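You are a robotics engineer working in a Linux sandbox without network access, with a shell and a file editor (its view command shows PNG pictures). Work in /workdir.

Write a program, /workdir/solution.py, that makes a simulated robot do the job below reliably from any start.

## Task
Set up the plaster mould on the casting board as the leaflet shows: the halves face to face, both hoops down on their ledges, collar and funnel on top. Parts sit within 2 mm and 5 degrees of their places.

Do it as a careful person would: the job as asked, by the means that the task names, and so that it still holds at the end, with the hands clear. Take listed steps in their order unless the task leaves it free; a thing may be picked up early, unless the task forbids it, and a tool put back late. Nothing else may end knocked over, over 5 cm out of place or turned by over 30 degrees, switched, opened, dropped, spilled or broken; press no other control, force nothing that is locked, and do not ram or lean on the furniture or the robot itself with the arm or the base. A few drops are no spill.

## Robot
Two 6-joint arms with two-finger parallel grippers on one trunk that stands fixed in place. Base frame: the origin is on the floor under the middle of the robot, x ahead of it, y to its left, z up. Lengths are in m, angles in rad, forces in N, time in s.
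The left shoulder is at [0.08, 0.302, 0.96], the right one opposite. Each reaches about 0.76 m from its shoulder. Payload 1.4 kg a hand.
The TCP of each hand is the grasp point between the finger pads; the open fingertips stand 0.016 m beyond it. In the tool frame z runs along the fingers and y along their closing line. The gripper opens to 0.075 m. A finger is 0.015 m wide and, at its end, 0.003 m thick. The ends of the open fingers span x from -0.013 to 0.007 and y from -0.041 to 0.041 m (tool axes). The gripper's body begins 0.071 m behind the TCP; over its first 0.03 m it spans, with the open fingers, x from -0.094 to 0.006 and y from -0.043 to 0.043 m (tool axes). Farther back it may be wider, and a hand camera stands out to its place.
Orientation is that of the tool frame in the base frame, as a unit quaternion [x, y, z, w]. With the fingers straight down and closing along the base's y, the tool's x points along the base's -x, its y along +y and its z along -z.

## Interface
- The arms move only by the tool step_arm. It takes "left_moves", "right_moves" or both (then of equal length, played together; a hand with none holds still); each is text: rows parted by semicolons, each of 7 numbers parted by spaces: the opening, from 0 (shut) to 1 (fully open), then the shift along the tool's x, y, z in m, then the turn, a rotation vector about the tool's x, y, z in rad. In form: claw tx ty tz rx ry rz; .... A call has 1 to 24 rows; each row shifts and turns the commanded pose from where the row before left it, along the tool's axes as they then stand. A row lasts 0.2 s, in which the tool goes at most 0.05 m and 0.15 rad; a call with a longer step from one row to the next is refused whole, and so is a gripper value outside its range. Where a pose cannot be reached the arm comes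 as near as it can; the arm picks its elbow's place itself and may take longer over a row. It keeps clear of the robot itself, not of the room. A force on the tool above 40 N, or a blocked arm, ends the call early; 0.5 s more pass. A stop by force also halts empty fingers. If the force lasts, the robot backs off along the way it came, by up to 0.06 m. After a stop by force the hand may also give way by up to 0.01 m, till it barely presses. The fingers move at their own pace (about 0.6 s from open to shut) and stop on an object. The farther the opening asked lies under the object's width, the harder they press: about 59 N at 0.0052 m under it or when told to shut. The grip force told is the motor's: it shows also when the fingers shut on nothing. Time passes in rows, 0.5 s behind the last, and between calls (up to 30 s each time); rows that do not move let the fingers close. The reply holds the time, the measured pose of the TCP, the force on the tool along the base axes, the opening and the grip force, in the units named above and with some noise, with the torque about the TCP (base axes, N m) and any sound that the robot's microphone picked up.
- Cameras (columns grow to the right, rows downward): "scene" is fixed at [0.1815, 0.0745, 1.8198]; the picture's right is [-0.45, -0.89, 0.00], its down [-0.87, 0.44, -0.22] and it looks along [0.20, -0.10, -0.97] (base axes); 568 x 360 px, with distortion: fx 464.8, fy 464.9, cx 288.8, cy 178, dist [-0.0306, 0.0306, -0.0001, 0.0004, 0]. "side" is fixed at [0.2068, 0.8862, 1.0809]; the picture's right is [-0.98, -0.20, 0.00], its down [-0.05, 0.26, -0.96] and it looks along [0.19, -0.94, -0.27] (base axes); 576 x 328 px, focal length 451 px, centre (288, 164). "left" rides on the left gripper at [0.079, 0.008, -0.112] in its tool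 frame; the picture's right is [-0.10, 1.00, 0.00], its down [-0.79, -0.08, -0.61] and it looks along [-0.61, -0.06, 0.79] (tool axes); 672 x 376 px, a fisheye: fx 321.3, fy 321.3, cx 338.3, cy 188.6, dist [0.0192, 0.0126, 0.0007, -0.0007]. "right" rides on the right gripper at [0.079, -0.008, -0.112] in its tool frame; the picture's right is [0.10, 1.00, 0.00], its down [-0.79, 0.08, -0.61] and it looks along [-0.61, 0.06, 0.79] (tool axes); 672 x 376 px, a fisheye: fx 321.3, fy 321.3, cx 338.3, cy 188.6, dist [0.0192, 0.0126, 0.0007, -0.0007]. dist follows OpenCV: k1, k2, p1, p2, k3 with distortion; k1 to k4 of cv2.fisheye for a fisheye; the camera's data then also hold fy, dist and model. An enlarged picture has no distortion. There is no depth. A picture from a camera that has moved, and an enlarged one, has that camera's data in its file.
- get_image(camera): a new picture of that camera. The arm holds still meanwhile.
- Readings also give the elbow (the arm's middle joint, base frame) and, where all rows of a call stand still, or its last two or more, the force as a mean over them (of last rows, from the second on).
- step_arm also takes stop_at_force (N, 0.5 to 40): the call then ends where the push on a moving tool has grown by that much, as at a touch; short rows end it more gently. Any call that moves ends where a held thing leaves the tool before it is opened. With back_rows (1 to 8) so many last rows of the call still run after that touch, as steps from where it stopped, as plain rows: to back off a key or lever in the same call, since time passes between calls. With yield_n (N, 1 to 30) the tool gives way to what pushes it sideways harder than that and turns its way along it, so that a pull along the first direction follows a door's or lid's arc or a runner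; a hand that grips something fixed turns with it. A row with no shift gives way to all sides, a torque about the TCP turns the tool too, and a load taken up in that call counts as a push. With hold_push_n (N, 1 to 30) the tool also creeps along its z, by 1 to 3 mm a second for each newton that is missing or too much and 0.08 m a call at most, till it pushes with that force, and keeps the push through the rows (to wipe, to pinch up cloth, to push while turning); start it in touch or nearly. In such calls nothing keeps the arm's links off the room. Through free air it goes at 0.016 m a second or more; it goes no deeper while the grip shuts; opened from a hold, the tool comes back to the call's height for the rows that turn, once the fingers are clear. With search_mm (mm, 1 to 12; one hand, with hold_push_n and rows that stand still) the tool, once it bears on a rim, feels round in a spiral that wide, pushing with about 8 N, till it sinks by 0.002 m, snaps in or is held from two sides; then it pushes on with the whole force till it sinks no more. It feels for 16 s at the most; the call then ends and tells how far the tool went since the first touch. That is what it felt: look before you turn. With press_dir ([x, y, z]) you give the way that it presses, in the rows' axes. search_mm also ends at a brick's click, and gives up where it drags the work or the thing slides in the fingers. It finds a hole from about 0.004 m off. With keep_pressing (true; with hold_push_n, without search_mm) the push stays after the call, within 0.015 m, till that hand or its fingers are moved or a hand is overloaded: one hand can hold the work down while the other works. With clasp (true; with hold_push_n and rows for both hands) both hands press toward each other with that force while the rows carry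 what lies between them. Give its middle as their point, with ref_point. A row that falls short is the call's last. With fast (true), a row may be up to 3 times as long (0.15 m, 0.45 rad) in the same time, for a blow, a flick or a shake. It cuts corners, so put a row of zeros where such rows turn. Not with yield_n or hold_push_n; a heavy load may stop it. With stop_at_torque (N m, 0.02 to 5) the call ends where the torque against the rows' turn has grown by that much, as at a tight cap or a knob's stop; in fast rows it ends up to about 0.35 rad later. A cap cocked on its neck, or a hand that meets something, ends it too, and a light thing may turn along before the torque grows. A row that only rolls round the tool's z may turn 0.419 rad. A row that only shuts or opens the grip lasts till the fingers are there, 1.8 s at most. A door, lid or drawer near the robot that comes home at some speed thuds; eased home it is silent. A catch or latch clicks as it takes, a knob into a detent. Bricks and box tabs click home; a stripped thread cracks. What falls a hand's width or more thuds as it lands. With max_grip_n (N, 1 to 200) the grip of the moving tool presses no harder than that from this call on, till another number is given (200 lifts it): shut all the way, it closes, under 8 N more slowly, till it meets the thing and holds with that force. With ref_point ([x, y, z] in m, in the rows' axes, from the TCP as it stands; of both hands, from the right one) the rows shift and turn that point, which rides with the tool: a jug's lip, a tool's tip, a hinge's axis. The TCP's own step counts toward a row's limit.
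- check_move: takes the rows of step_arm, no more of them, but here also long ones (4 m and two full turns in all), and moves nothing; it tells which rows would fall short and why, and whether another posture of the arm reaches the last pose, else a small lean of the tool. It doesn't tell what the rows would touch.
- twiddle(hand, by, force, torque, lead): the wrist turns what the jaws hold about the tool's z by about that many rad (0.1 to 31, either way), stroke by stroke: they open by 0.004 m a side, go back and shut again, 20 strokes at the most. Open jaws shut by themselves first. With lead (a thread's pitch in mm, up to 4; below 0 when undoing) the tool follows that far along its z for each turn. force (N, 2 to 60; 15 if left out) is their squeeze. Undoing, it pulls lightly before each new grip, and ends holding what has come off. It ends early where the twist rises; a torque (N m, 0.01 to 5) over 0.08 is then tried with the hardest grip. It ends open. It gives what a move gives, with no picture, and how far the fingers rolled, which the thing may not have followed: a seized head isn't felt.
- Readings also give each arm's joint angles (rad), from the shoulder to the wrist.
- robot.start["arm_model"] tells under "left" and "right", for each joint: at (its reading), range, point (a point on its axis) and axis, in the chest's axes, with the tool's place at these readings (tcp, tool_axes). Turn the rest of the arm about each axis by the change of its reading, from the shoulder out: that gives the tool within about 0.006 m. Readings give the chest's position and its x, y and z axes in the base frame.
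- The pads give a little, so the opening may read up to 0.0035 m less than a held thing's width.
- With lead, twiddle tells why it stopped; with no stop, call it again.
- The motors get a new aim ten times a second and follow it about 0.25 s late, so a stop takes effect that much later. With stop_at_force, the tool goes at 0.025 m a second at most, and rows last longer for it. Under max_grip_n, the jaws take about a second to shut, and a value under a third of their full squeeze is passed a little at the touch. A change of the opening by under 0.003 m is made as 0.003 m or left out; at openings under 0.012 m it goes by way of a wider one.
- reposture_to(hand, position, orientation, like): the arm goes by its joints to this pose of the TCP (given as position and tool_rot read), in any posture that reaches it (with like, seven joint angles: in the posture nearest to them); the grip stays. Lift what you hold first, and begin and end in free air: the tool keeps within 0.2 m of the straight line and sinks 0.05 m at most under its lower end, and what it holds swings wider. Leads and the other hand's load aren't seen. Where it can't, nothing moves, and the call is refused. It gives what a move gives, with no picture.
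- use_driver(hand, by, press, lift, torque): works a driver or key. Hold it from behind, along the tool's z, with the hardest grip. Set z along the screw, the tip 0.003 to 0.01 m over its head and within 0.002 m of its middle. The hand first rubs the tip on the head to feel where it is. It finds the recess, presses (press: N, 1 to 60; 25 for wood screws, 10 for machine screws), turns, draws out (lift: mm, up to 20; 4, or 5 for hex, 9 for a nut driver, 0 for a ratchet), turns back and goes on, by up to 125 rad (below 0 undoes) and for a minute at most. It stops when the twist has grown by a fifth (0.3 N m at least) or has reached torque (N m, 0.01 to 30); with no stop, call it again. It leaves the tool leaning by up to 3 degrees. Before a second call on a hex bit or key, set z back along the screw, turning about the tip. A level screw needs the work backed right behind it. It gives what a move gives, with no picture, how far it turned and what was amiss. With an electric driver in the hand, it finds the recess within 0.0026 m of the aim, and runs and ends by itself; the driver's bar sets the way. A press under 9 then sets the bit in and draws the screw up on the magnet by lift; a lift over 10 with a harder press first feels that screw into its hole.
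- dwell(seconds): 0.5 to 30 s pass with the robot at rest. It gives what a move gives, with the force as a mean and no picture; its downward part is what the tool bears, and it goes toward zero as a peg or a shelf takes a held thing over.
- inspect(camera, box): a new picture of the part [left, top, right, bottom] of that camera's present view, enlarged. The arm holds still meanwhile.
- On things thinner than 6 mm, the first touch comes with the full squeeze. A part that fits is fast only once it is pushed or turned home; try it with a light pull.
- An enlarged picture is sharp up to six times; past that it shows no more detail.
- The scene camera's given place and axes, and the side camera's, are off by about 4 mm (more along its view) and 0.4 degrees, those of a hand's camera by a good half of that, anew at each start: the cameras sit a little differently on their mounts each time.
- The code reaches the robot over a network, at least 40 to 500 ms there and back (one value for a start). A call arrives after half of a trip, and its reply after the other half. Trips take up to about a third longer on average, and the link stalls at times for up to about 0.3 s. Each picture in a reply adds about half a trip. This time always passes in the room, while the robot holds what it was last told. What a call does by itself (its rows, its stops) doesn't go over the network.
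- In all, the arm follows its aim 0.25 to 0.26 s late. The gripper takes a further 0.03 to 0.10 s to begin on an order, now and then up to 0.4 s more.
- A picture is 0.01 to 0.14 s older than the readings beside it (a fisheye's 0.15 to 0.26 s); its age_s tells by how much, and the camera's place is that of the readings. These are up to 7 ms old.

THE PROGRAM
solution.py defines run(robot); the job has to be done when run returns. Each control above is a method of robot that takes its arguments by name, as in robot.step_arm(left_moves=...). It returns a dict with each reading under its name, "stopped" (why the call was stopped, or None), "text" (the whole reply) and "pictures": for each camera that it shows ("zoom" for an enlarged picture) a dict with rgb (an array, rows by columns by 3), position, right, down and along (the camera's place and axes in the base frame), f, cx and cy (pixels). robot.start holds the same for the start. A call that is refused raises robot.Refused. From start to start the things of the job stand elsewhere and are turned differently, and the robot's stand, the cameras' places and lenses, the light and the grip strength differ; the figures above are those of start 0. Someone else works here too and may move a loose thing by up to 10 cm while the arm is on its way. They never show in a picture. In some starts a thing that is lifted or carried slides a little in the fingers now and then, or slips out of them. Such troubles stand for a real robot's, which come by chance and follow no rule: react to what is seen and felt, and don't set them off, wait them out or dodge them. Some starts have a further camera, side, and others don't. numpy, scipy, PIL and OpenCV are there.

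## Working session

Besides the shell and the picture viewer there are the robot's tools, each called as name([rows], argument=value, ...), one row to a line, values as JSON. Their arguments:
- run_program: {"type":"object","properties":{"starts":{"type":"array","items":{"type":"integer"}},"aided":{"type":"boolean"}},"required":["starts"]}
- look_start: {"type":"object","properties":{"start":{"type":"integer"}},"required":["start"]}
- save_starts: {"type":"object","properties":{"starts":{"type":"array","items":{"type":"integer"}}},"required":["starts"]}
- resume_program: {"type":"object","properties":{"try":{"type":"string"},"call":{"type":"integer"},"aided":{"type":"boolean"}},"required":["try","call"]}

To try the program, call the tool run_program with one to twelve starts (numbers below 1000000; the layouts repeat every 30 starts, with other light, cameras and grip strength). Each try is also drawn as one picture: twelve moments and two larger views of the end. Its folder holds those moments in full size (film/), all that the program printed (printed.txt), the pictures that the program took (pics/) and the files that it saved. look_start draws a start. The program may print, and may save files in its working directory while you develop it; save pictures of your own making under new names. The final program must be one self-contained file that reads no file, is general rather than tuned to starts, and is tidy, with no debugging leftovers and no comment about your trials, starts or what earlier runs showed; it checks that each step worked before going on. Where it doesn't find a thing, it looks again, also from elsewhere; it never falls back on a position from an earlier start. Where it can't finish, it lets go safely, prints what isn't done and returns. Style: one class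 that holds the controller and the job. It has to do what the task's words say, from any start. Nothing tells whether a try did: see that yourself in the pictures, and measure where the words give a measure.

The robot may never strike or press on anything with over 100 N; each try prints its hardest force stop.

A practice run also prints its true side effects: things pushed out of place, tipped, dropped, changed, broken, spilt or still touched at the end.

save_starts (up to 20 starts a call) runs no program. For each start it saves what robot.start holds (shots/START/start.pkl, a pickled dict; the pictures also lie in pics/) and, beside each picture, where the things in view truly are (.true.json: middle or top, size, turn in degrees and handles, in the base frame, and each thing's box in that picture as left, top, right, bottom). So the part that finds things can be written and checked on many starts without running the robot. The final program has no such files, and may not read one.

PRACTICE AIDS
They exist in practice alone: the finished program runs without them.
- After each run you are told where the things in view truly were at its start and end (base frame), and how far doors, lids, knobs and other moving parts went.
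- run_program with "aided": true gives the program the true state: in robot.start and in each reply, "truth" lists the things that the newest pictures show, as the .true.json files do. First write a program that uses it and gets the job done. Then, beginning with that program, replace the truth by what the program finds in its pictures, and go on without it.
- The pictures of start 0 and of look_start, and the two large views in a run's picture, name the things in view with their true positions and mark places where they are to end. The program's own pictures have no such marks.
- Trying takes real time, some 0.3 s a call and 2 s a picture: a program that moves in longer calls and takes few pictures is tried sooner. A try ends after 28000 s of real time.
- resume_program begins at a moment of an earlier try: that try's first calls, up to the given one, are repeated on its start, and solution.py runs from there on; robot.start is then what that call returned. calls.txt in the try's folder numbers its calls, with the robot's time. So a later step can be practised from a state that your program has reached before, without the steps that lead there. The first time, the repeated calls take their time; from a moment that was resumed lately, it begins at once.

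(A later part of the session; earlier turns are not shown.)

```bash
cd /workdir && cat src/a_base.py src/b_paints.py src/c_vision.py src/c2_search.py
```

```text
"""Sets up the plaster mould on its casting board: foot, both halves, blue hoop, red hoop, collar, funnel."""
from copy import copy
from itertools import product
from types import SimpleNamespace as Record

import cv2
import numpy as np
from scipy.spatial.transform import Rotation

MM = 0.001
DEG = np.pi / 180
TABLE = 0.75
UP = np.array([0.0, 0.0, 1.0])


# ---------------------------------------------------------------- poses

def turn(axis, angle):
    """Rotation matrices about a coordinate axis (0, 1 or 2), for one angle or an array of them."""
    angle = np.asarray(angle, float)
    i, j = (axis + 1) % 3, (axis + 2) % 3
    out = np.zeros(angle.shape + (3, 3))
    out[..., axis, axis] = 1
    out[..., i, i] = out[..., j, j] = np.cos(angle)
    out[..., j, i] = np.sin(angle)
    out[..., i, j] = -np.sin(angle)
    return out


def pose(place=(0, 0, 0), axes=np.eye(3)):
    place, axes = np.asarray(place, float), np.asarray(axes, float)
    out = np.zeros(np.broadcast_shapes(place.shape[:-1], axes.shape[:-2]) + (4, 4))
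    out[..., :3, :3], out[..., :3, 3], out[..., 3, 3] = axes, place, 1
    return out


def inverse(frame):
    return np.linalg.inv(frame)


def carry(frame, points):
    """Points given in a frame, expressed in that frame's parent."""
    return points @ np.swapaxes(frame[..., :3, :3], -1, -2) + frame[..., None, :3, 3]


def shifted(frame, by):
    out = frame.copy()
    out[..., :3, 3] += by
    return out


def nudged(frame, step):
    """A frame shifted by step[:3] and turned about its own origin by step[3:], both along the parent's axes."""
    return pose(frame[:3, 3] + step[:3], Rotation.from_rotvec(step[3:]).as_matrix() @ frame[:3, :3])


def gap(start, end):
    """The step that nudges one frame onto another."""
    return np.r_[end[:3, 3] - start[:3, 3], Rotation.from_matrix(end[:3, :3] @ start[:3, :3].T).as_rotvec()]


def size(vector):
    return float(np.linalg.norm(vector))


def heading(frame):
    return float(np.arctan2(frame[1, 0], frame[0, 0]))


def tilt(frame):
    return float(np.arccos(np.clip(frame[2, 2], -1, 1)))


def levelled(frame, height):
    return pose([*frame[:2, 3], height], turn(2, heading(frame)))


# ---------------------------------------------------------------- how things look

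COLOURS = {"table": (180, 148, 106), "board": (104, 79, 59), "cleat": (190, 160, 116), "plaster": (200, 191, 175),
           "blue": (76, 98, 143), "red": (178, 76, 62), "yellow": (170, 128, 30),
           "paper": (195, 186, 166), "finger": (55, 53, 51), "unknown": (115, 114, 104)}
PAINTS = list(COLOURS)
CREASED = [PAINTS.index(name) for name in ("plaster", "blue", "red")]
CREASE_STEP, RIM_STEP = 0.2, 0.35
TONE_SPREAD = np.array([0.3, 0.12, 0.07])
LABEL_SPREAD = np.array([0.25, 0.09, 0.06])
EDGE_SPACING = 1.5 * MM
EASEL_WIDTH, EASEL_DEPTH, EASEL_HEIGHT, CLUTTER_HEIGHT = 422, 145, 265, 100

# ---------------------------------------------------------------- solids and rays

def ring(x0, x1, y0, y1, z, corner=0.0):
    """A level rectangle in mm, counter-clockwise, with its corners cut off if asked."""
    if corner:
        c = corner
        points = [(x0 + c, y0), (x1 - c, y0), (x1, y0 + c), (x1, y1 - c),
                  (x1 - c, y1), (x0 + c, y1), (x0, y1 - c), (x0, y0 + c)]
    else:
        points = [(x0, y0), (x1, y0), (x1, y1), (x0, y1)]
    return np.array([(x, y, z) for x, y in points], float)


def circle(x, y, radius, z, sides=12):
    angles = np.arange(sides) * 2 * np.pi / sides
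    return np.c_[x + radius * np.cos(angles), y + radius * np.sin(angles), np.full(sides, z)]


def solid(paint, *rings, edged=True):
    """The convex solid lofted through some rings (mm)."""
    rings = np.array(rings) * MM
    onward = np.roll(rings, -1, axis=1)
    middle = rings.mean((0, 1))
    normals = np.r_[np.cross(onward[:-1] - rings[1:], onward[1:] - rings[:-1]).reshape(-1, 3),
                    np.cross(rings[[0, -1]], onward[[0, -1]]).sum(1)]
    anchors = np.r_[rings[:-1].reshape(-1, 3), rings[[0, -1], 0]]
    normals *= np.sign(((anchors - middle) * normals).sum(1))[:, None] / np.linalg.norm(normals, axis=1)[:, None]
    corners = rings.reshape(-1, 3)
    edges = np.r_[np.stack([rings, onward], 2).reshape(-1, 2, 3), np.stack([rings[:-1], rings[1:]], 2).reshape(-1, 2, 3)]
    return Record(paint=PAINTS.index(paint), normals=normals, offsets=(corners @ normals.T).max(0), corners=corners,
                  edges=edges if edged else edges[:0], middle=middle, radius=np.linalg.norm(corners - middle, axis=1).max())


def box(paint, x0, x1, y0, y1, z0, z1, bevel=0.0, edged=True):
    if not bevel:
        return solid(paint, ring(x0, x1, y0, y1, z0), ring(x0, x1, y0, y1, z1), edged=edged)
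    b = bevel
    return solid(paint, ring(x0, x1, y0, y1, z0, b), ring(x0, x1, y0, y1, z1 - b, b),
                 ring(x0 + b, x1 - b, y0 + b, y1 - b, z1, b / 5), edged=edged)


def shape(solids):
    """Solids with points strung along their edges."""
    points, tangents = [np.zeros((0, 3))], [np.zeros((0, 3))]
    for a, b in np.concatenate([s.edges for s in solids]):
        count = int(size(b - a) / EDGE_SPACING + 0.3)
        points.append(a + np.outer((np.arange(count) + 0.5) / max(count, 1), b - a))
        tangents.append(np.tile((b - a) / max(size(b - a), 1e-9), (count, 1)))
    points, tangents = np.concatenate(points), np.concatenate(tangents)
    corners = np.concatenate([s.corners for s in solids])
    low, high = corners.min(0), corners.max(0)
    return Record(solids=solids, points=points, tangents=tangents, corners=corners,
                  low=low, high=high, middle=(low + high) / 2, radius=size(high - low) / 2)


def untraced(form):
    return Record(**{**vars(form), "points": form.points[:0], "tangents": form.tangents[:0]})


def cast(bodies, origin, rays):
    """For each unit ray from the origin: the distance, body (-1: none), paint and normal of the first face it hits."""
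    reach, owner = np.full(len(rays), np.inf), np.full(len(rays), -1)
    paint, facing = np.full(len(rays), PAINTS.index("unknown")), np.tile(UP, (len(rays), 1))
    for index, body in enumerate(bodies):
        axes = body.pose[:3, :3]
        start, local = (origin - body.pose[:3, 3]) @ axes, rays @ axes
        for part in body.shape.solids:
            toward = part.middle - start
            near = np.flatnonzero(toward @ toward - np.maximum(local @ toward, 0) ** 2 < part.radius ** 2)
            if not len(near):
                continue
            rate = local[near] @ part.normals.T + 1e-12
            along = (part.offsets - part.normals @ start) / rate
            entering = np.where(rate < 0, along, -np.inf)
            face, enter = entering.argmax(1), entering.max(1)
            hit = (enter > 0) & (enter < np.where(rate > 0, along, np.inf).min(1)) & (enter < reach[near])
            near = near[hit]
            reach[near], owner[near], paint[near] = enter[hit], index, part.paint
            facing[near] = part.normals[face[hit]] @ axes.T
    return reach, owner, paint, facing


# ---------------------------------------------------------------- pictures

def tones(rgb):
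    """Brightness, red against blue and green against both, on a log scale: shading changes only the first."""
    r, g, b = np.moveaxis(np.log(np.asarray(rgb, np.float32) + 12), -1, 0)
    return np.stack([(r + g + b) / 3, r - b, g - (r + b) / 2], -1)


def make_view(picture):
    rgb = np.ascontiguousarray(picture["rgb"])
    axes = Rotation.from_matrix(np.array([picture["right"], picture["down"], picture["along"]]).T).as_matrix()
    return Record(rgb=rgb.astype(np.float32), tones=tones(cv2.GaussianBlur(rgb.astype(np.float32), (0, 0), 0.7)),
                  pose=pose(picture["position"], axes), f=float(picture["f"]),
                  centre=np.array([picture["cx"], picture["cy"]]) - 0.5, extent=np.array(rgb.shape[1::-1]))


def project(view, points):
    local = (points - view.pose[:3, 3]) @ view.pose[:3, :3]
    depth = np.maximum(local[..., 2], 1e-3)
    return view.centre + view.f * local[..., :2] / depth[..., None], depth


def rays_through(view, pixels):
    rays = np.c_[(pixels - view.centre) / view.f, np.ones(len(pixels))] @ view.pose[:3, :3].T
    return rays / np.linalg.norm(rays, axis=1)[:, None]


def within(view, pixels, border=0):
    return ((pixels >= border) & (pixels <= view.extent - 1 - border)).all(-1)


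def sample(image, pixels):
    pixels = pixels.astype(np.float32)
    return cv2.remap(image, pixels[..., 0], pixels[..., 1], cv2.INTER_LINEAR, borderMode=cv2.BORDER_REPLICATE)


def expected_edges(view, bodies, wanted, pitch=4.0):
    """The points where the wanted bodies should show an edge, and the change of tone expected across each.

    An outline parts two known paints, a crease two faces in different light; a rim stands before anything else.
    """
    eye = view.pose[:3, 3]
    points, tangents, owner = [], [], []
    for index in wanted:
        body = bodies[index]
        distance = size(carry(body.pose, body.shape.middle[None])[0] - eye)
        every = max(1, int(round(pitch * distance / view.f / EDGE_SPACING)))
        points.append(carry(body.pose, body.shape.points[::every]))
        tangents.append(body.shape.tangents[::every] @ body.pose[:3, :3].T)
        owner.append(np.full(len(points[-1]), index))
    points, tangents, owner = np.concatenate(points), np.concatenate(tangents), np.concatenate(owner)
    pixels, depth = project(view, points)
    along = project(view, points + tangents * 0.1 * MM)[0] - pixels
    length = np.linalg.norm(along, axis=1)
    kept = np.flatnonzero(within(view, pixels, 5) & (depth > 0.03) & (length > 0.25 * view.f * 0.1 * MM / depth))
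    distance = np.linalg.norm(points[kept] - eye, axis=1)
    kept = kept[cast(bodies, eye, (points[kept] - eye) / distance[:, None])[0] > distance - 0.15 * MM]
    points, owner, pixels = points[kept], owner[kept], pixels[kept]
    normal = np.c_[-along[kept, 1], along[kept, 0]] / length[kept, None]
    offsets = np.array([-3.5, -1.6, -0.05, 0.05, 1.6, 3.5])
    rays = rays_through(view, (pixels + offsets[:, None, None] * normal).reshape(-1, 2))
    reach, hit, paint, facing = (a.reshape(6, len(points), *a.shape[1:]) for a in cast(bodies, eye, rays))
    rise, change = facing[4, :, 2] - facing[1, :, 2], PAINT_TONES[paint[4]] - PAINT_TONES[paint[1]]
    plain = (paint[1] == paint[2]) & (paint[3] == paint[4])
    known = plain & (paint != PAINTS.index("unknown")).all(0)
    outline = known & (np.linalg.norm(change / TONE_SPREAD, axis=1) > 1.2)
    crease = (known & (paint[2] == paint[3]) & np.isin(paint[2], CREASED) & (np.abs(rise) > 0.6)
              & (np.abs(facing[3, :, 2] - facing[2, :, 2]) > 0.6))
    rim = plain & ~outline & ~crease & (np.ptp(np.minimum(reach[2:4], 9), axis=0) > 4 * MM)
    change = np.where(outline[:, None], change, np.outer(np.where(crease, np.sign(rise) * CREASE_STEP, RIM_STEP), [1, 0, 0]))
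    probe = change / TONE_SPREAD ** 2
    probe /= (probe * change).sum(1)[:, None]
    kept = (outline | crease | rim) & (hit[2:4] == owner).any(0)
    return Record(points=points[kept], owner=owner[kept], pixels=pixels[kept], normal=normal[kept],
                  probe=probe[kept], outline=outline[kept], rim=rim[kept])


def find_edges(view, edges, radius):
    """Searches across each expected edge; adds the offsets and strengths of the best few matches."""
    steps = np.arange(-radius - 3, radius + 4.0)
    sideways = edges.normal[:, ::-1] * [1, -1]
    lines = edges.pixels[:, None] + steps[:, None] * edges.normal[:, None]
    strips = [lines + side * sideways[:, None] for side in (-1.3, 0, 1.3)]
    level = (sum(sample(view.tones, s) for s in strips) * edges.probe[:, None]).sum(2) / 3
    slopes, jump = level[:, 3:-1] - level[:, 1:-3], level[:, 5:-1] - level[:, 1:-5]
    slopes, jump = (np.where(edges.rim[:, None], np.abs(values), values) for values in (slopes, jump))
    slope = slopes[:, 1:-1]
    peak = (slope >= slopes[:, :-2]) & (slope > slopes[:, 2:])
    strength = np.where(peak & within(view, lines[:, 3:-3], 2), np.clip(np.minimum(jump, 2 * slope), 0, 1), 0)
    best = np.argsort(-strength * (1 - 0.3 * np.abs(steps[3:-3]) / radius), axis=1)[:, :4]
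    rows = np.arange(len(best))[:, None]
    colours = sum(sample(view.rgb, s) for s in strips)[rows[..., None], best[..., None] + np.arange(7)]
    contrast = colours[:, :, 5] - colours[:, :, 1]
    share = ((colours - colours[:, :, 1:2]) * contrast[:, :, None]).sum(3) / ((contrast ** 2).sum(2)[..., None] + 1e-6)
    edges.offsets = steps[best + 3] + np.clip(1.5 - share[..., 2:5].sum(2), -1, 1)
    edges.strengths = np.where(strength[rows, best] > 0.22, strength[rows, best], 0)


def coarse_shift(view, edges, radius):
    """Some of the expected edges, and their pixels after the turn, scaling and shift that best lays them on those seen."""
    shrink = max(2.0, radius / 14)
    small = cv2.resize(view.tones, None, fx=1 / shrink, fy=1 / shrink, interpolation=cv2.INTER_AREA)
    small = cv2.GaussianBlur(small, (0, 0), 0.8)
    slopes = np.concatenate([cv2.Sobel(small, cv2.CV_32F, 1, 0), cv2.Sobel(small, cv2.CV_32F, 0, 1)], 2) * 0.36
    reach = int(np.ceil(radius / shrink))
    pad = 3 * reach + 20
    slopes = np.pad(slopes, ((pad, pad), (pad, pad), (0, 0)))
    windows = np.lib.stride_tricks.sliding_window_view(slopes, (2 * reach + 1,) * 2, (0, 1))
    chosen = np.flatnonzero(edges.outline)
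    chosen = chosen[::max(1, len(chosen) // 220)]
    weights = (edges.normal[chosen, :, None] * edges.probe[chosen, None]).reshape(-1, 6).astype(np.float32)
    middle = edges.pixels[chosen].mean(0)
    best, goal = -1.0, None
    for roll in np.arange(-(radius // 18), radius // 18 + 1) * 0.035:
        for scale in (1.0,) if radius < 30 else (0.95, 1.0, 1.05):
            moved = middle + scale * (edges.pixels[chosen] - middle) @ turn(2, roll)[:2, :2].T
            cells = np.round((moved + 0.5) / shrink - 0.5).astype(int) + pad - reach
            cells = np.clip(cells, 0, np.array(windows.shape[1::-1]) - 1)
            scores = np.clip(np.einsum("ncij,nc->nij", windows[cells[:, 1], cells[:, 0]], weights), 0, 0.7).mean(0)
            if scores.max() > best:
                row, column = np.unravel_index(scores.argmax(), scores.shape)
                best, goal = scores.max(), moved + (np.array([column, row]) - reach) * shrink
    return chosen, goal


def levers(view, points, normal, pivot):
    """How far points move across their edges in the picture as their body is nudged about a pivot."""
    local = (points - view.pose[:3, 3]) @ view.pose[:3, :3]
    depth = local[:, 2:]
    push = np.c_[normal, -(normal * local[:, :2]).sum(1, keepdims=True) / depth] * view.f / depth @ view.pose[:3, :3].T
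    return np.c_[push, np.cross(points - pivot, push)]


def pixel_spread(view, bodies, prior):
    """The largest standard deviation, in pixels, of the place of any edge in view, given the prior of a fit."""
    spread = 0.0
    for slot, body in enumerate(bodies, 1):
        points = carry(body.pose, body.shape.points[::20])
        pixels, depth = project(view, points)
        points = points[within(view, pixels) & (depth > 0.03)]
        own = np.r_[:6, 6 * slot:6 * slot + 6]
        for axis in np.eye(2) if len(points) else ():
            normal = np.tile(axis, (len(points), 1))
            rows = np.c_[-levers(view, points, normal, view.pose[:3, 3]), levers(view, points, normal, body.pose[:3, 3])]
            spread = max(spread, np.sqrt(((rows @ prior[np.ix_(own, own)]) * rows).sum(1).mean()))
    return spread


def share_found(found, weights, pushes):
    """The share of a body's edges that was found; less if those that would show a shift in some direction are missing."""
    share, pushes = found.sum() / (weights.sum() + 3), pushes / np.linalg.norm(pushes, axis=1)[:, None]
    seen, expected = pushes[found].T @ pushes[found] + 5 * share * np.eye(3), weights * pushes.T @ pushes + 5 * np.eye(3)
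    return min(share, 1.7 * np.linalg.eigvals(np.linalg.solve(expected, seen)).real.min())


def fit(view, bodies, free, prior, radii, coarse=0):
    """Nudges the camera and the free bodies until their edges lie on those in the picture.

    prior is the joint covariance of the nudges of the camera and of each free body; radii are the successive search
    distances in pixels, and coarse that of a first wide search. The result holds the new poses, the share of each
    body's edges that was found, and the terms (pull, firmness) of a Kalman update in those nudges.
    """
    view, bodies = Record(**vars(view)), [Record(shape=b.shape, pose=b.pose) for b in bodies]
    movers = [view] + [bodies[i] for i in free]
    before = [mover.pose for mover in movers]
    result = Record(nudges=np.zeros(len(prior)), pull=np.zeros(len(prior)), firmness=np.zeros(prior.shape))

    def attach(edges):
        edges.slot = np.argmax(edges.owner[:, None] == np.array(free), axis=1) + 1
        frames = inverse(np.array([mover.pose for mover in movers]))[edges.slot]
        edges.local = carry(frames, edges.points[:, None])[:, 0]

    def linearise(edges, normal):
        frames = np.array([mover.pose for mover in movers])[edges.slot]
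        points, rows = carry(frames, edges.local[:, None])[:, 0], np.zeros((len(normal), len(movers), 6))
        rows[:, 0] = -levers(view, points, normal, view.pose[:3, 3])
        rows[np.arange(len(rows)), edges.slot] = levers(view, points, normal, frames[:, :3, 3])
        return project(view, points)[0], rows.reshape(len(rows), -1)

    def solve(rows, misses, weights):
        information = rows.T @ (rows * weights[:, None])
        damping = inverse(np.eye(len(prior)) + information @ prior)
        result.pull = damping @ (rows.T @ (weights * misses) + information @ result.nudges)
        result.firmness, result.nudges = damping @ information, prior @ result.pull
        for mover, frame, step in zip(movers, before, result.nudges.reshape(-1, 6)):
            mover.pose = nudged(frame, step)

    edges = expected_edges(view, bodies, free)
    if coarse and edges.outline.sum() > 15:
        chosen, goal = coarse_shift(view, edges, coarse)
        edges = Record(points=edges.points[chosen], owner=edges.owner[chosen])
        attach(edges)
        for _ in range(3):
            (pixels, across), (_, down) = (linearise(edges, np.tile(axis, (len(goal), 1))) for axis in np.eye(2))
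            solve(np.r_[across, down], (goal - pixels).T.ravel(), np.full(2 * len(goal), 1 / 900))
    for number, radius in enumerate(radii):
        if number or coarse:
            edges = expected_edges(view, bodies, free)
        edges.found = np.zeros(len(edges.points), bool)
        if not len(edges.points):
            break
        find_edges(view, edges, radius)
        attach(edges)
        for slack in np.geomspace(radius * 0.7, max(0.8, radius * 0.2), 6):
            pixels, rows = linearise(edges, edges.normal)
            misses = edges.offsets - ((pixels - edges.pixels) * edges.normal).sum(1)[:, None]
            belief = edges.strengths / (1 + (misses / slack) ** 2) ** 2
            pick = (np.arange(len(belief)), belief.argmax(1))
            solve(rows, misses[pick], belief[pick] * np.where(edges.outline, 1, 0.4) / (2 + slack ** 2))
            edges.found = (np.abs(misses[pick]) < 1.3) & (edges.strengths[pick] > 0)
    owned, weights = [edges.owner == i for i in free], np.where(edges.outline | edges.found, 1, 0.2)
    pushes, creases = levers(view, edges.points, edges.normal, UP)[:, :3], ~edges.outline & ~edges.rim
    result.edges, result.eye, result.poses = edges, view.pose, [mover.pose for mover in movers[1:]]
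    result.counts = np.array([int(weights[own].sum()) for own in owned])
    result.supports = np.array([share_found(edges.found[own], weights[own], pushes[own]) for own in owned])
    result.merits = np.array([2 * edges.found[own].sum() for own in owned]) - result.counts
    result.creases = np.array([edges.found[own & creases].sum() / ((own & creases).sum() + 10) for own in owned])
    return result


PAINT_TONES = tones(list(COLOURS.values()))


# ---------------------------------------------------------------- searching a picture

def on_level(view, pixels, height=TABLE):
    rays, eye = rays_through(view, np.asarray(pixels, float)), view.pose[:3, 3]
    return eye + rays * ((height - eye[2]) / np.minimum(rays[:, 2], -1e-3))[:, None]


def paint_labels(view):
    """The paint of each pixel, judged against the tone of the wood within the arms' reach."""
    pixels = np.mgrid[:view.extent[0]:4, :view.extent[1]:4].reshape(2, -1).T
    near = (np.abs(on_level(view, pixels)[:, :2] - [0.45, 0.1]) < [0.25, 0.45]).all(1)
    seen, wood = view.tones[pixels[near, 1], pixels[near, 0]], PAINT_TONES[0]
    for spread in ((0.7, 0.22, 0.08), (0.4, 0.12, 0.05)):
        alike = (np.abs(seen - wood) < spread).all(1)
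        wood = np.median(seen[alike], axis=0) if alike.any() else wood
    names = ("table", "board", "plaster", "unknown", "blue", "red", "yellow")
    paints = np.array([PAINTS.index(name) for name in names])
    steps = (view.tones - wood + PAINT_TONES[0])[..., None, :] - PAINT_TONES[paints]
    return paints[((steps / LABEL_SPREAD) ** 2).sum(-1).argmin(-1)]


def paint_over(canvas, view, bodies, paint=None, corner=(0, 0)):
    """Draws the bodies' silhouettes: 1 where the paint shows (or anything, if none is named), 2 for other paints."""
    hulls = [(carry(body.pose, part.corners), part.paint) for body in bodies for part in body.shape.solids]
    for corners, own in sorted(hulls, key=lambda hull: hull[0][:, 2].max()):
        pixels = np.clip(project(view, corners)[0] - corner, -2e4, 2e4)
        cv2.fillConvexPoly(canvas, cv2.convexHull(np.round(pixels * 8).astype(np.int32)), 1 if paint in (None, own) else 2, shift=3)
    return canvas


def silhouette(view, bodies, margin=0):
    mask = paint_over(np.zeros(view.extent[::-1], np.uint8), view, bodies)
    return cv2.dilate(mask, np.ones((2 * margin + 1,) * 2)) > 0


def blobs(mask, least):
    """The pixels (column, row) of each patch of a mask that has at least so many, largest first."""
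    count, labels, stats, _ = cv2.connectedComponentsWithStats(mask.astype(np.uint8))
    order = sorted(range(1, count), key=lambda i: -stats[i, cv2.CC_STAT_AREA])
    return [np.argwhere(labels == i)[:, ::-1] for i in order if stats[i, cv2.CC_STAT_AREA] >= least]


def slab(paint, points, bottom, top):
    """A body over the convex hull of points on the table; heights in mm above the table."""
    outline = cv2.approxPolyDP(cv2.convexHull((points[:, :2] / MM).astype(np.float32)), 1.5, True)[:, 0]
    outline = cv2.convexHull(outline)[:, 0].astype(float)
    rings = [np.c_[outline, np.full(len(outline), z)] for z in (bottom, top)]
    return Record(shape=shape([solid(paint, *rings, edged=False)]), pose=pose(TABLE * UP))


def find_table(view, labels):
    wood = cv2.morphologyEx((labels == PAINTS.index("table")).astype(np.uint8), cv2.MORPH_OPEN, np.ones((7, 7)))
    patches = blobs(wood, 200)
    if not patches:
        return None
    return slab("table", on_level(view, np.concatenate([p for p in patches if len(p) > len(patches[0]) / 6])), -20, 0)


def find_easel(view, labels):
    """The leaflet's easel: a white face with wood along its lower edge and no white beside it."""
    def face(across, up):
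        return np.array([(x, v * EASEL_DEPTH, max(v, 0) * EASEL_HEIGHT) for x in across for v in up]) * MM
    edge, white = EASEL_WIDTH / 2, labels == PAINTS.index("plaster")
    along, inner, outer = np.linspace(6 - edge, edge - 6, 11), (6 - edge, edge - 6), (-8 - edge, edge + 8)
    tests = ((face(along, (0.02,)), white), (face(along, (-0.05,)), labels == PAINTS.index("table")),
             (np.r_[face(inner, (0.1, 0.3, 0.5, 0.7)), face(along[::2], (0.45, 0.97))], white),
             (face(outer, (0.02, 0.15, 0.3, 0.5)), ~white))
    best, score = np.array([0.65, 0.05, -np.pi / 2]), 0
    for steps, counts, blur in (((0.012, 0.03, 0.06), (22, 15, 17), 3), ((0.003, 0.004, 0.012), (8, 9, 8), 1)):
        grid = best + np.mgrid[tuple(slice(-n, n + 1) for n in counts)].reshape(3, -1).T * steps
        frames = pose(np.c_[grid[:, :2], np.full(len(grid), TABLE)], turn(2, grid[:, 2]))
        scores = 0
        for points, mask in tests:
            share, pixels = cv2.GaussianBlur(mask.astype(np.float32), (0, 0), blur), project(view, carry(frames, points))[0]
            columns, rows = np.moveaxis(np.clip(np.round(pixels).astype(int), 0, view.extent - 1), -1, 0)
            scores = scores + np.where(within(view, pixels), share[rows, columns], 0.55).mean(1) / len(tests)
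        best, score = grid[scores.argmax()], scores.max()
    return Record(shape=SHAPES["easel"], pose=pose([*best[:2], TABLE], turn(2, best[2]))) if score > 0.65 else None


def strange_patches(view, labels, table, known, margin):
    """The patches on the table that are neither wood nor within a margin of a known body."""
    strange = (labels != PAINTS.index("table")) & ~silhouette(view, known, margin)
    strange &= cv2.erode(silhouette(view, [table]).astype(np.uint8), np.ones((9, 9))) > 0
    return blobs(strange, 45)


def likely_poses(view, evidence, patch, group, paint, yaws):
    """Slides the silhouette of a group of bodies over a patch of the evidence; gives a score and a pose for each yaw."""
    height = TABLE + group[0].shape.middle[2]
    centre = patch.mean(0)
    spot = on_level(view, [centre], height)[0]
    frames = pose([*spot[:2], TABLE], turn(2, yaws))
    pixels = project(view, carry(frames, np.concatenate([carry(b.pose, b.shape.corners) for b in group])))[0]
    low, high = np.floor(pixels.min((0, 1))).astype(int) - 5, np.ceil(pixels.max((0, 1))).astype(int) + 5
    if (high - low).max() > 1.2 * view.extent.max():
        return []
    slide = np.ceil(np.ptp(patch, axis=0) / 2).astype(int) + 6
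    window = cv2.warpAffine(evidence, np.c_[np.eye(2), slide - low], tuple(int(n) for n in high - low + 2 * slide), borderValue=0.5)
    found = []
    for frame in frames:
        bodies = [Record(shape=b.shape, pose=frame @ b.pose) for b in group]
        stamp = paint_over(np.zeros((high - low)[::-1], np.uint8), view, bodies, paint, low)
        rim = (cv2.dilate(stamp, np.ones((7, 7))) > 0) & (stamp == 0)
        weights = (stamp == 1) / max((stamp == 1).sum(), 1) - 0.8 * rim / max(rim.sum(), 1)
        _, score, _, at = cv2.minMaxLoc(cv2.matchTemplate(window, weights.astype(np.float32), cv2.TM_CCORR))
        found.append((score, shifted(frame, on_level(view, [centre + at - slide], height)[0] - spot)))
    return found


def peaks(found):
    """Those of a round of scored yaws that beat their neighbours."""
    scores = np.array([score for score, _ in found])
    return [found[i] for i in range(len(found)) if scores[i] >= np.take(scores, range(i - 3, i + 4), mode="wrap").max()]
```

```bash
cd /workdir && cat src/d_shapes.py src/e_arm.py src/f_kit.py
```

```text
# ---------------------------------------------------------------- the kit (mm; origins at the middle of the underside)

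def board_shape():
    solids = [box("board", -75, 75, -60, 60, 2.8, 20, 0.9)]
    for sx in (1, -1):
        for sy in (1, -1):
            for (x0, x1), (y0, y1) in (((49.3, 58), (12.5, 39)), ((30.5, 58), (30.3, 39))):
                solids.append(box("cleat", *sorted((sx * x0, sx * x1)), *sorted((sy * y0, sy * y1)), 19, 26, 0.35))
    return shape(solids)


def key(x, y, z):
    return solid("plaster", circle(x, y, 5, z), circle(x, y, 4.6, z + 2), circle(x, y, 2.6, z + 6))


def half_shape():
    """The parting face looks along -x; the other three sides step in at two ledges."""
    def level(inset, z):
        return ring(-24, 24 - inset, inset - 29, 29 - inset, z)
    form = shape([solid("plaster", level(0, 0.4), level(0, 17.7)),
                  solid("plaster", level(3.1, 17.7), level(3.1, 50.4), level(4.7, 52)),
                  solid("plaster", level(6.1, 52), level(6.1, 78.4), level(7.7, 80)), key(4, 0, 80)])
    whole = (form.points[:, 0] > -23.9 * MM) | (np.abs(form.points[:, 1]) > 13 * MM)
    form.points, form.tangents = form.points[whole], form.tangents[whole]
    return form


def hoop_shape(paint, x, y, wall=2.85, top=13.8):
    form = shape([box(paint, -x, x, y - wall, y, 0.1, top), box(paint, -x, x, -y, wall - y, 0.1, top),
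                  box(paint, x - wall, x, -y, y, 0.1, top), box(paint, -x, wall - x, -y, y, 0.1, top)])
    sharp = (np.abs(form.points[:, 0]) < (x - 1.5) * MM) | (np.abs(form.points[:, 1]) < (y - 1.5) * MM)
    form.points, form.tangents = form.points[sharp], form.tangents[sharp]
    return form


def funnel_shape():
    return shape([solid("yellow", circle(0, 0, 12.9, 14, 32), circle(0, 0, 25.7, 35.6, 32), circle(0, 0, 25.7, 48, 32)),
                  solid("yellow", circle(0, 0, 7, 0, 16), circle(0, 0, 8, 2.2, 16), circle(0, 0, 8, 14, 16))])


def easel_shape():
    x, y = EASEL_WIDTH / 2, EASEL_DEPTH
    return shape([solid("paper", ring(-x, x, 0, y + 5, 0), ring(-x, x, y, y + 5, EASEL_HEIGHT), edged=False)])


def trunk_shape():
    shoulders = [solid("unknown", circle(60, y, 55, 860), circle(60, y, 55, 1020), edged=False) for y in (-300, 300)]
    return shape([box("unknown", -80, 166, -438, 438, 800, 866, edged=False)] + shoulders)


SHAPES = {"board": board_shape(), "half": half_shape(), "funnel": funnel_shape(), "easel": easel_shape(), "trunk": trunk_shape(),
          "foot": shape([box("plaster", -48, 48, -29, 29, 1.7, 20)]
                        + [key(x, y, 20) for x in (-32, 32) for y in (-14, 14)]),
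          "collar": shape([box("plaster", -42, 42, -23, 23, 0.7, 20)]),
          "blue": hoop_shape("blue", 48.5, 29.55), "red": hoop_shape("red", 45.5, 26.5),
          "hand": shape([box("unknown", -140, 115, -85, 85, -290, 20, edged=False)]),
          "holder": shape([solid("table", circle(0, 0, 42, 0), circle(0, 0, 42, 21), edged=False)])}


# ---------------------------------------------------------------- the arms

SIDES = {"left": 1.0, "right": -1.0}
UPPER_ARM, FOREARM, WRIST, TCP = 0.264, (0.245, 0.0, 0.06), 0.074, (-0.044, 0.0, -0.1663)
JOINT_AXES = (2, 1, 1, 1, 0, 2)
LOWEST = np.array([-2.583, -1.536, 0.48, -1.536, 0.035, -2.059])
HIGHEST = np.array([3.019, 2.059, 3.054, 1.536, 3.107, 2.059])
PARKED = np.array([-0.9, 0.0, 1.45, 1.45, 1.57, 0.0])
LINK_WEIGHTS = ((1, 14.4, (0, 0, 0.132)), (2, 9.6, (0.12, 0, 0.05)), (3, 4.6, (0.01, 0, -0.055)), (5, 9.8, (-0.01, 0, -0.05)))
FRICTION, FRICTION_PER_TORQUE = np.array([3.3, 4.0, 1.5, 7.0, 5.0, 5.3]) * 1e-3, np.array([0, 1.1, 1.5, 0, 0, 0]) * 1e-3
SCATTER = np.array([1.0, 3.5, 5.0, 3.5, 2.5, 2.0]) * 1e-3
DROOP = np.array([0, 8, 8, 0, 0, 0]) * 1e-3
READING_SPREAD = np.array([0.12 * MM] * 3 + [0.6e-3] * 3)
PLAY = np.array([3.0, 0.7, 0.5, 0.5, 0.6, 0.6]) * 1e-3
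FULL_OPENING = 75 * MM

# What the pictures teach about an arm, six numbers each: joint offsets, sag per torque, play, a passing joint error,
# a nudge of the arm's base and one of the camera on its mount.
OFFSETS, SAG, BACKLASH, PASSING, BASE, MOUNT = (slice(6 * i, 6 * i + 6) for i in range(6))
ARM_MEAN = np.r_[np.zeros(6), np.array([0, 1, 2, 6, 3, 0]) * 1e-3, PLAY, np.zeros(18)]
ARM_SPREAD = np.r_[np.array([1, 1.3, 1.3, 2.5, 2.5, 2.5]) * DEG, np.array([0, 1.5, 3, 5, 4, 0]) * 1e-3, 0.4 * PLAY,
                   np.array([1.5, 1.5, 1.5, 2, 2, 2]) * 1e-3, [2.5 * MM] * 3, [0.4 * DEG] * 3, [2.5 * MM] * 3, [0.25 * DEG] * 3]


def joint_signs(hand):
    return np.array([-SIDES[hand], 1, 1, 1, SIDES[hand], SIDES[hand]])


def shoulder(hand):
    return np.array([0.06, 0.3 * SIDES[hand], 0.96])


def links(hand, joints):
    """The frames of an arm's six links and of its tool, for one set of joint angles or an array of them."""
    angles = (np.asarray(joints) - np.array([0, 0, 1, 1, 1, 0]) * np.pi / 2) * joint_signs(hand)
    places = (shoulder(hand), (0.02, 0, 0), (0, 0, UPPER_ARM), FOREARM, (0, 0, -WRIST), (0, 0, 0))
    frames = [np.eye(4)]
    for i, (place, axis) in enumerate(zip(places, JOINT_AXES)):
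        frames.append(frames[-1] @ pose(place, turn(axis, angles[..., i])))
    return frames[1:] + [frames[-1] @ pose(TCP, np.diag([-1.0, 1, -1]))]


def forward(hand, joints):
    return links(hand, joints)[-1]


def backward(hand, tool):
    """The joint angles for tool poses; where one is out of reach the elbow comes out straight."""
    x, z = -tool[..., :3, 0], tool[..., :3, 2]
    wrist = tool[..., :3, 3] - TCP[0] * x + TCP[2] * z - shoulder(hand)
    swing = np.arctan2(wrist[..., 1], wrist[..., 0])
    x, z, wrist = (np.einsum("...ji,...j->i...", turn(2, swing), v) for v in (x, z, wrist))
    aside, pitch = np.arcsin(np.clip(z[1], -1, 1)), np.arctan2(-z[0], -z[2])
    out, up = wrist[0] - 0.02 + WRIST * np.sin(pitch), wrist[2] + WRIST * np.cos(pitch)
    forearm = size(FOREARM)
    bend = np.arccos(np.clip((out ** 2 + up ** 2 - UPPER_ARM ** 2 - forearm ** 2) / (2 * UPPER_ARM * forearm), -1, 1))
    lift = np.arctan2(out, up) - np.arctan2(forearm * np.sin(bend), UPPER_ARM + forearm * np.cos(bend))
    elbow = bend + np.arctan2(FOREARM[2], FOREARM[0])
    ahead, above = np.cos(pitch) * x[0] - np.sin(pitch) * x[2], np.sin(pitch) * x[0] + np.cos(pitch) * x[2]
    roll = np.arctan2(np.cos(aside) * x[1] + np.sin(aside) * above, ahead)
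    angles = np.stack([swing, lift, elbow, pitch + np.pi - lift - elbow, aside, roll], -1)
    return angles * joint_signs(hand) + np.array([0, 0, 0, 0, np.pi / 2, 0])


def jacobian(hand, joints):
    """The nudge of the tool for each joint's turn, and the torque of gravity on each joint."""
    frames = links(hand, joints)
    axes = np.array([f[:3, axis] for f, axis in zip(frames, JOINT_AXES)]) * joint_signs(hand)[:, None]
    origins = np.array([f[:3, 3] for f in frames[:6]])
    torques = sum(-weight * np.cross(axes, carry(frames[link], np.array([centre])) - origins)[:, 2] * (np.arange(6) <= link)
                  for link, weight, centre in LINK_WEIGHTS)
    return np.r_[np.cross(axes, frames[6][:3, 3] - origins).T, axes.T], torques


def displaced(hand, joints, by):
    """Joint angles that shift the tool by about that much, giving up its orientation first where the reach ends."""
    goal, weights = shifted(forward(hand, joints), by), np.array([1, 1, 1, 0.08, 0.08, 0.08])
    for _ in range(8):
        rates, miss = jacobian(hand, joints)[0] * weights[:, None], gap(forward(hand, joints), goal) * weights
        stiffness = np.where(np.minimum(joints - LOWEST, HIGHEST - joints) < 0.061, 0.1, 3e-4)
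        step = np.linalg.solve(rates.T @ rates + np.diag(stiffness), rates.T @ miss)
        joints = np.clip(joints + np.clip(step, -0.3, 0.3), LOWEST + 0.06, HIGHEST - 0.06)
    return joints


def lever(offset):
    """How a nudge of a body shows at a point that lies this far from its origin."""
    out = np.eye(6)
    out[:3, 3:] = np.cross(offset, np.eye(3))
    return out


def in_parent(frame):
    """Turns nudges along a frame's axes into nudges along its parent's."""
    return np.kron(np.eye(2), frame[:3, :3])


# ---------------------------------------------------------------- the hand (mm, tool frame)

# Sections of a finger from its tip back: z, the span along x, thickness.
FINGER = ((15.3, -6.3, 5.2, 3), (5, -12.8, 6.2, 4.8), (-10, -23.3, 6.2, 7.3), (-42, -46.8, 6.2, 19.5), (-62, -94, 6.2, 25))


def hand_shape(width, traced):
    """The hand as its camera sees it: either with edges to be traced, or a little larger, as a mask."""
    paint, grow = ("finger", 0) if traced else ("unknown", 1)
    solids = [box("unknown", -96, 10, -70, 70, -105, -61, edged=False)]
    for side in (1, -1):
        rings = [ring(x0 - grow, x1 + grow, *sorted(side * (width / MM / 2 + y) for y in (-grow / 2, thick + grow)), z + grow)
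                 for z, x0, x1, thick in FINGER]
        solids += [solid(paint, *rings[i:i + 2], edged=traced and i < 3) for i in range(4)]
    form = shape(solids)
    front = form.points[:, 2] > -38 * MM
    form.points, form.tangents = form.points[front], form.tangents[front]
    return form


def hand_spheres():
    """Spheres that cover the shut hand, and the side to which each moves as it opens."""
    depths, *profile = np.array(((16, -7.5, 7.5, 3),) + FINGER[1:])[::-1].T
    spheres = []
    for z in (16, 11, 6, 1, -5, -12, -20, -30, -42, -52, -62):
        x0, x1, thick = (np.interp(z, depths, values) for values in profile)
        for x in np.linspace(x0, max(x1, 7.5), int((x1 - x0) / (5 if z > -10 else 11)) + 2):
            spheres += [(x, side * y, z, 0, side) for side in (1, -1) for y in (0, thick)]
    spheres += [(x, y, -80, 11, 0) for x in np.linspace(-86, -2, 7) for y in np.linspace(-42, 42, 7)]
    spheres += [(-44, 0, -120, 32, 0), (-85, 0, -110, 20, 0), (-44, 0, -240, 50, 0), (88, 0, -124, 23, 0)]
    spheres += [(x, 0, -124, 9, 0) for x in (0, 18, 36, 54)]
    spheres += [(*point, 35, 0) for point in circle(-44, 0, 55, -170, 8)]
    spheres = np.array(spheres, float)
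    return Record(centres=spheres[:, :3] * MM, radii=spheres[:, 3] * MM, sides=spheres[:, 4])


HAND = hand_spheres()


def hand_points(width):
    return HAND.centres + np.multiply.outer(width, np.outer(HAND.sides, [0, 0.5, 0]))


def clearance(points, radii, bodies, enough=40 * MM):
    """For each set of spheres, the least gap to any of the bodies, up to a gap that is enough."""
    flat = points.reshape(-1, 3)
    radii = np.broadcast_to(radii, points.shape[:-1]).ravel()
    gaps = np.full(len(flat), float(enough))
    lows, highs = (np.ascontiguousarray(flat.T + sign * (radii + enough)) for sign in (-1, 1))
    for body in bodies:
        corners = carry(body.pose, body.shape.corners)
        near = np.flatnonzero(((lows < corners.max(0)[:, None]) & (highs > corners.min(0)[:, None])).all(0))
        local = (flat[near] - body.pose[:3, 3]) @ body.pose[:3, :3]
        faces = np.min([(part.normals @ local.T - part.offsets[:, None]).max(0) for part in body.shape.solids], axis=0)
        gaps[near] = np.minimum(gaps[near], faces - radii[near])
    return gaps.reshape(points.shape[:-1]).min(-1)


# ---------------------------------------------------------------- how the parts are held and where they go

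PAD_DEPTH = 8 * MM
SKEWS = np.array([-20, -14, -7, 7, 14, 20]) * DEG
TILTS = np.array([-9, -5, 5, 9]) * DEG
ALONG = (-37, -29, -20, -10, 0, 10, 20, 29, 37)


def pinches(width, offsets, heights, yaws=(0, np.pi), skews=(0,), tilts=(0,), frame=np.eye(4), cost=0.0):
    """Grips across the y of a frame within a part, at all leans about the closing line (lengths in mm).

    taking and holding are the tool's poses in the part's frame before and after the pads have squared it up, by the
    angle twist. A twisted grip reaches farther but is too unsure to seat a part with.
    """
    choices = np.meshgrid(offsets, heights, np.arange(-42, 61, 6) * DEG, yaws, skews, tilts)
    offset, height, lean, yaw, skew, slant = (choice.ravel() for choice in choices)
    axes = turn(2, yaw) @ turn(1, -lean) @ np.diag([-1.0, 1, -1])
    pads = np.c_[offset, np.zeros(len(offset)), height] * MM
    taking, holding = (frame @ pose(pads - PAD_DEPTH * a[:, :, 2], a) for a in (turn(2, skew) @ turn(0, slant) @ axes, axes))
    return Record(taking=taking, holding=holding, twist=np.hypot(skew, slant), width=np.full(len(pads), width * MM),
                  opening=np.minimum(FULL_OPENING, (width + 22) * MM + np.abs(skew) * 0.04),
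                  cost=cost + ((offset - np.median(offsets)) / 25) ** 2 + (height - min(heights)) / 12 + (skew / (4 * DEG)) ** 2 + (slant / (2 * DEG)) ** 2)


def joined(*families):
    return Record(**{name: np.concatenate([vars(family)[name] for family in families]) for name in vars(families[0])})


def some(grips, index):
    return Record(**{name: values[index] for name, values in vars(grips).items()})


def crosswise(x):
    return pose([x * MM, 0, 0], turn(2, np.pi / 2))


def block_grips(width, offsets):
    return joined(pinches(width, offsets, (11, 14, 17)), pinches(width, offsets[::2], (15,), skews=SKEWS, cost=8),
                  pinches(width, offsets[::2], (16, 19), skews=SKEWS, tilts=TILTS, cost=8))


def hoop_grips(length, width):
    ends = [pinches(2.85, (-12, 0, 12), (12, 14.5), frame=crosswise(side * (length - 2.85) / 2), cost=4) for side in (1, -1)]
    return joined(pinches(width, ALONG, (11, 13, 15)), *ends)


def clear_of_itself(form, grips):
    """Those grips for which the hand comes down round the part and shuts on it with the pads alone."""
    part, sweep = [Record(shape=form, pose=np.eye(4))], pose(np.outer((0, 0.01, 0.025), UP)) @ grips.taking[:, None]
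    opened = clearance(carry(sweep, hand_points(grips.opening)[:, None]), HAND.radii, part, 3 * MM).min(1)
    shut = clearance(carry(grips.holding, hand_points(grips.width + 5 * MM)), HAND.radii, part, 3 * MM)
    return some(grips, np.minimum(opened, shut) > 2.4 * MM)


def kind_of_part(name, paint, period, weight=0.0, entry=0, rise=0, seat=(0, 0, 0), grips=None, rest=0):
    """period: the turn after which it looks the same; weight in N; seat: its place on what bears it; entry: the height
    over its seat at which it engages; rise: the height from which it is lowered; rest: its height over the table (mm)."""
    return name, Record(paint=paint, period=period, weight=weight, entry=entry * MM, rise=rise * MM, seat=np.array(seat) * MM,
                        grips=grips and clear_of_itself(SHAPES[name], grips), rest=rest * MM)


KIT = dict([
    kind_of_part("board", "board", np.pi),
    kind_of_part("foot", "plaster", np.pi, 1.8, 6, 32, (0, 0, 20.7), block_grips(58, ALONG)),
    kind_of_part("half", "plaster", 2 * np.pi, 2.4, 6, 40, (24, 0, 20),
                 joined(pinches(45.8, (-13, -8, -3, 2, 7), (63, 66, 69)),
                        pinches(41.9, (-16, 16), (63, 66, 69), frame=crosswise(-3.05), cost=5))),
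    kind_of_part("blue", "blue", np.pi, 0.2, 34, 78, (0, 0, 17.8), hoop_grips(97, 59)),
    kind_of_part("red", "red", np.pi, 0.2, 28, 46, (0, 0, 52), hoop_grips(91, 53)),
    kind_of_part("collar", "plaster", np.pi, 1.2, 6, 30, (0, 0, 80), block_grips(46, ALONG[1:-1])),
    kind_of_part("funnel", "yellow", 15 * DEG, 0.2, 14, 32, (0, 0, 6), pinches(51.8, (0,), (42,), np.arange(24) * 15 * DEG), 7)])
STEPS = ("foot", "half", "half", "blue", "red", "collar", "funnel")
AFTER_HALVES = ("blue", "red", "collar")
SEARCH_ORDER = ((("board",), 0.55), (("yellow",), 0.42), (("blue",), 0.55), (("red",), 0.55), (("plaster", "unknown"), 0.6))
SEEN = 0.45
WORK_MIDDLE = np.array([0.43, 0.07])
HAND_VIEW = (150, 0, 526, 376)
LOOKOUTS = [np.array([swing, 0.1, 1.75, 1.25, 1.57, 0.0]) for swing in (0.0, 0.55, 1.1)]
RELAY_COST = 10.0
MOST_MOVES, MOST_SETBACKS = 80, 24
SQUEEZE = 35.0
HOVER = 55 * MM
PICTURE_NOISE = np.array([0.15 * MM] * 3 + [0.12 * DEG] * 3)
MISS_WEIGHTS = np.array([1, 1, 0.4, 0.04, 0.04, 0.045])
JOINT_SETS = np.array(list(product((0, 1), repeat=6)))
TABLE_LEVEL = Record(shape=shape([box("table", 100, 1500, -1500, 1500, -100, 0, edged=False)]), pose=pose(TABLE * UP))
TRUNK = Record(shape=SHAPES["trunk"], pose=np.eye(4))
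ROUTE_CHOICES = sorted(product((0, 0.07, 0.1, 0.13, 0.16, 0.2, 0.24, 0.3), (0, 0.1, 0.22)), key=sum)


def among(thing, things):
    return any(thing is other for other in things)


def on_table(across, angle):
    return np.array([across, across, 0, 0, 0, angle])


def in_air(across, angle):
    return np.repeat([across, angle], 3)


def in_pads(along, angle):
    return np.array([along, 0, along, 0, angle, 0])


def way_in(height, beside):
    """Where a part is, in its seat's frame, at a height over it: beside another part, it curves in above the keys."""
    return np.array([max(height - 6 * MM, 0) ** 2 / 0.06 * beside, 0, height])


def between_pads(in_hand, holding):
    """A part's pose in the hand once the pads have centred it and turned its sides flat against them."""
    pads = carry(holding, PAD_DEPTH * UP[None])[0]
    squared = nudged(in_hand @ pose(pads), np.r_[np.zeros(3), np.cross(in_hand[:3, :3] @ holding[:3, 1], [0, 1, 0])])
    return shifted(squared, [0, -squared[1, 3], 0]) @ pose(-pads)
```

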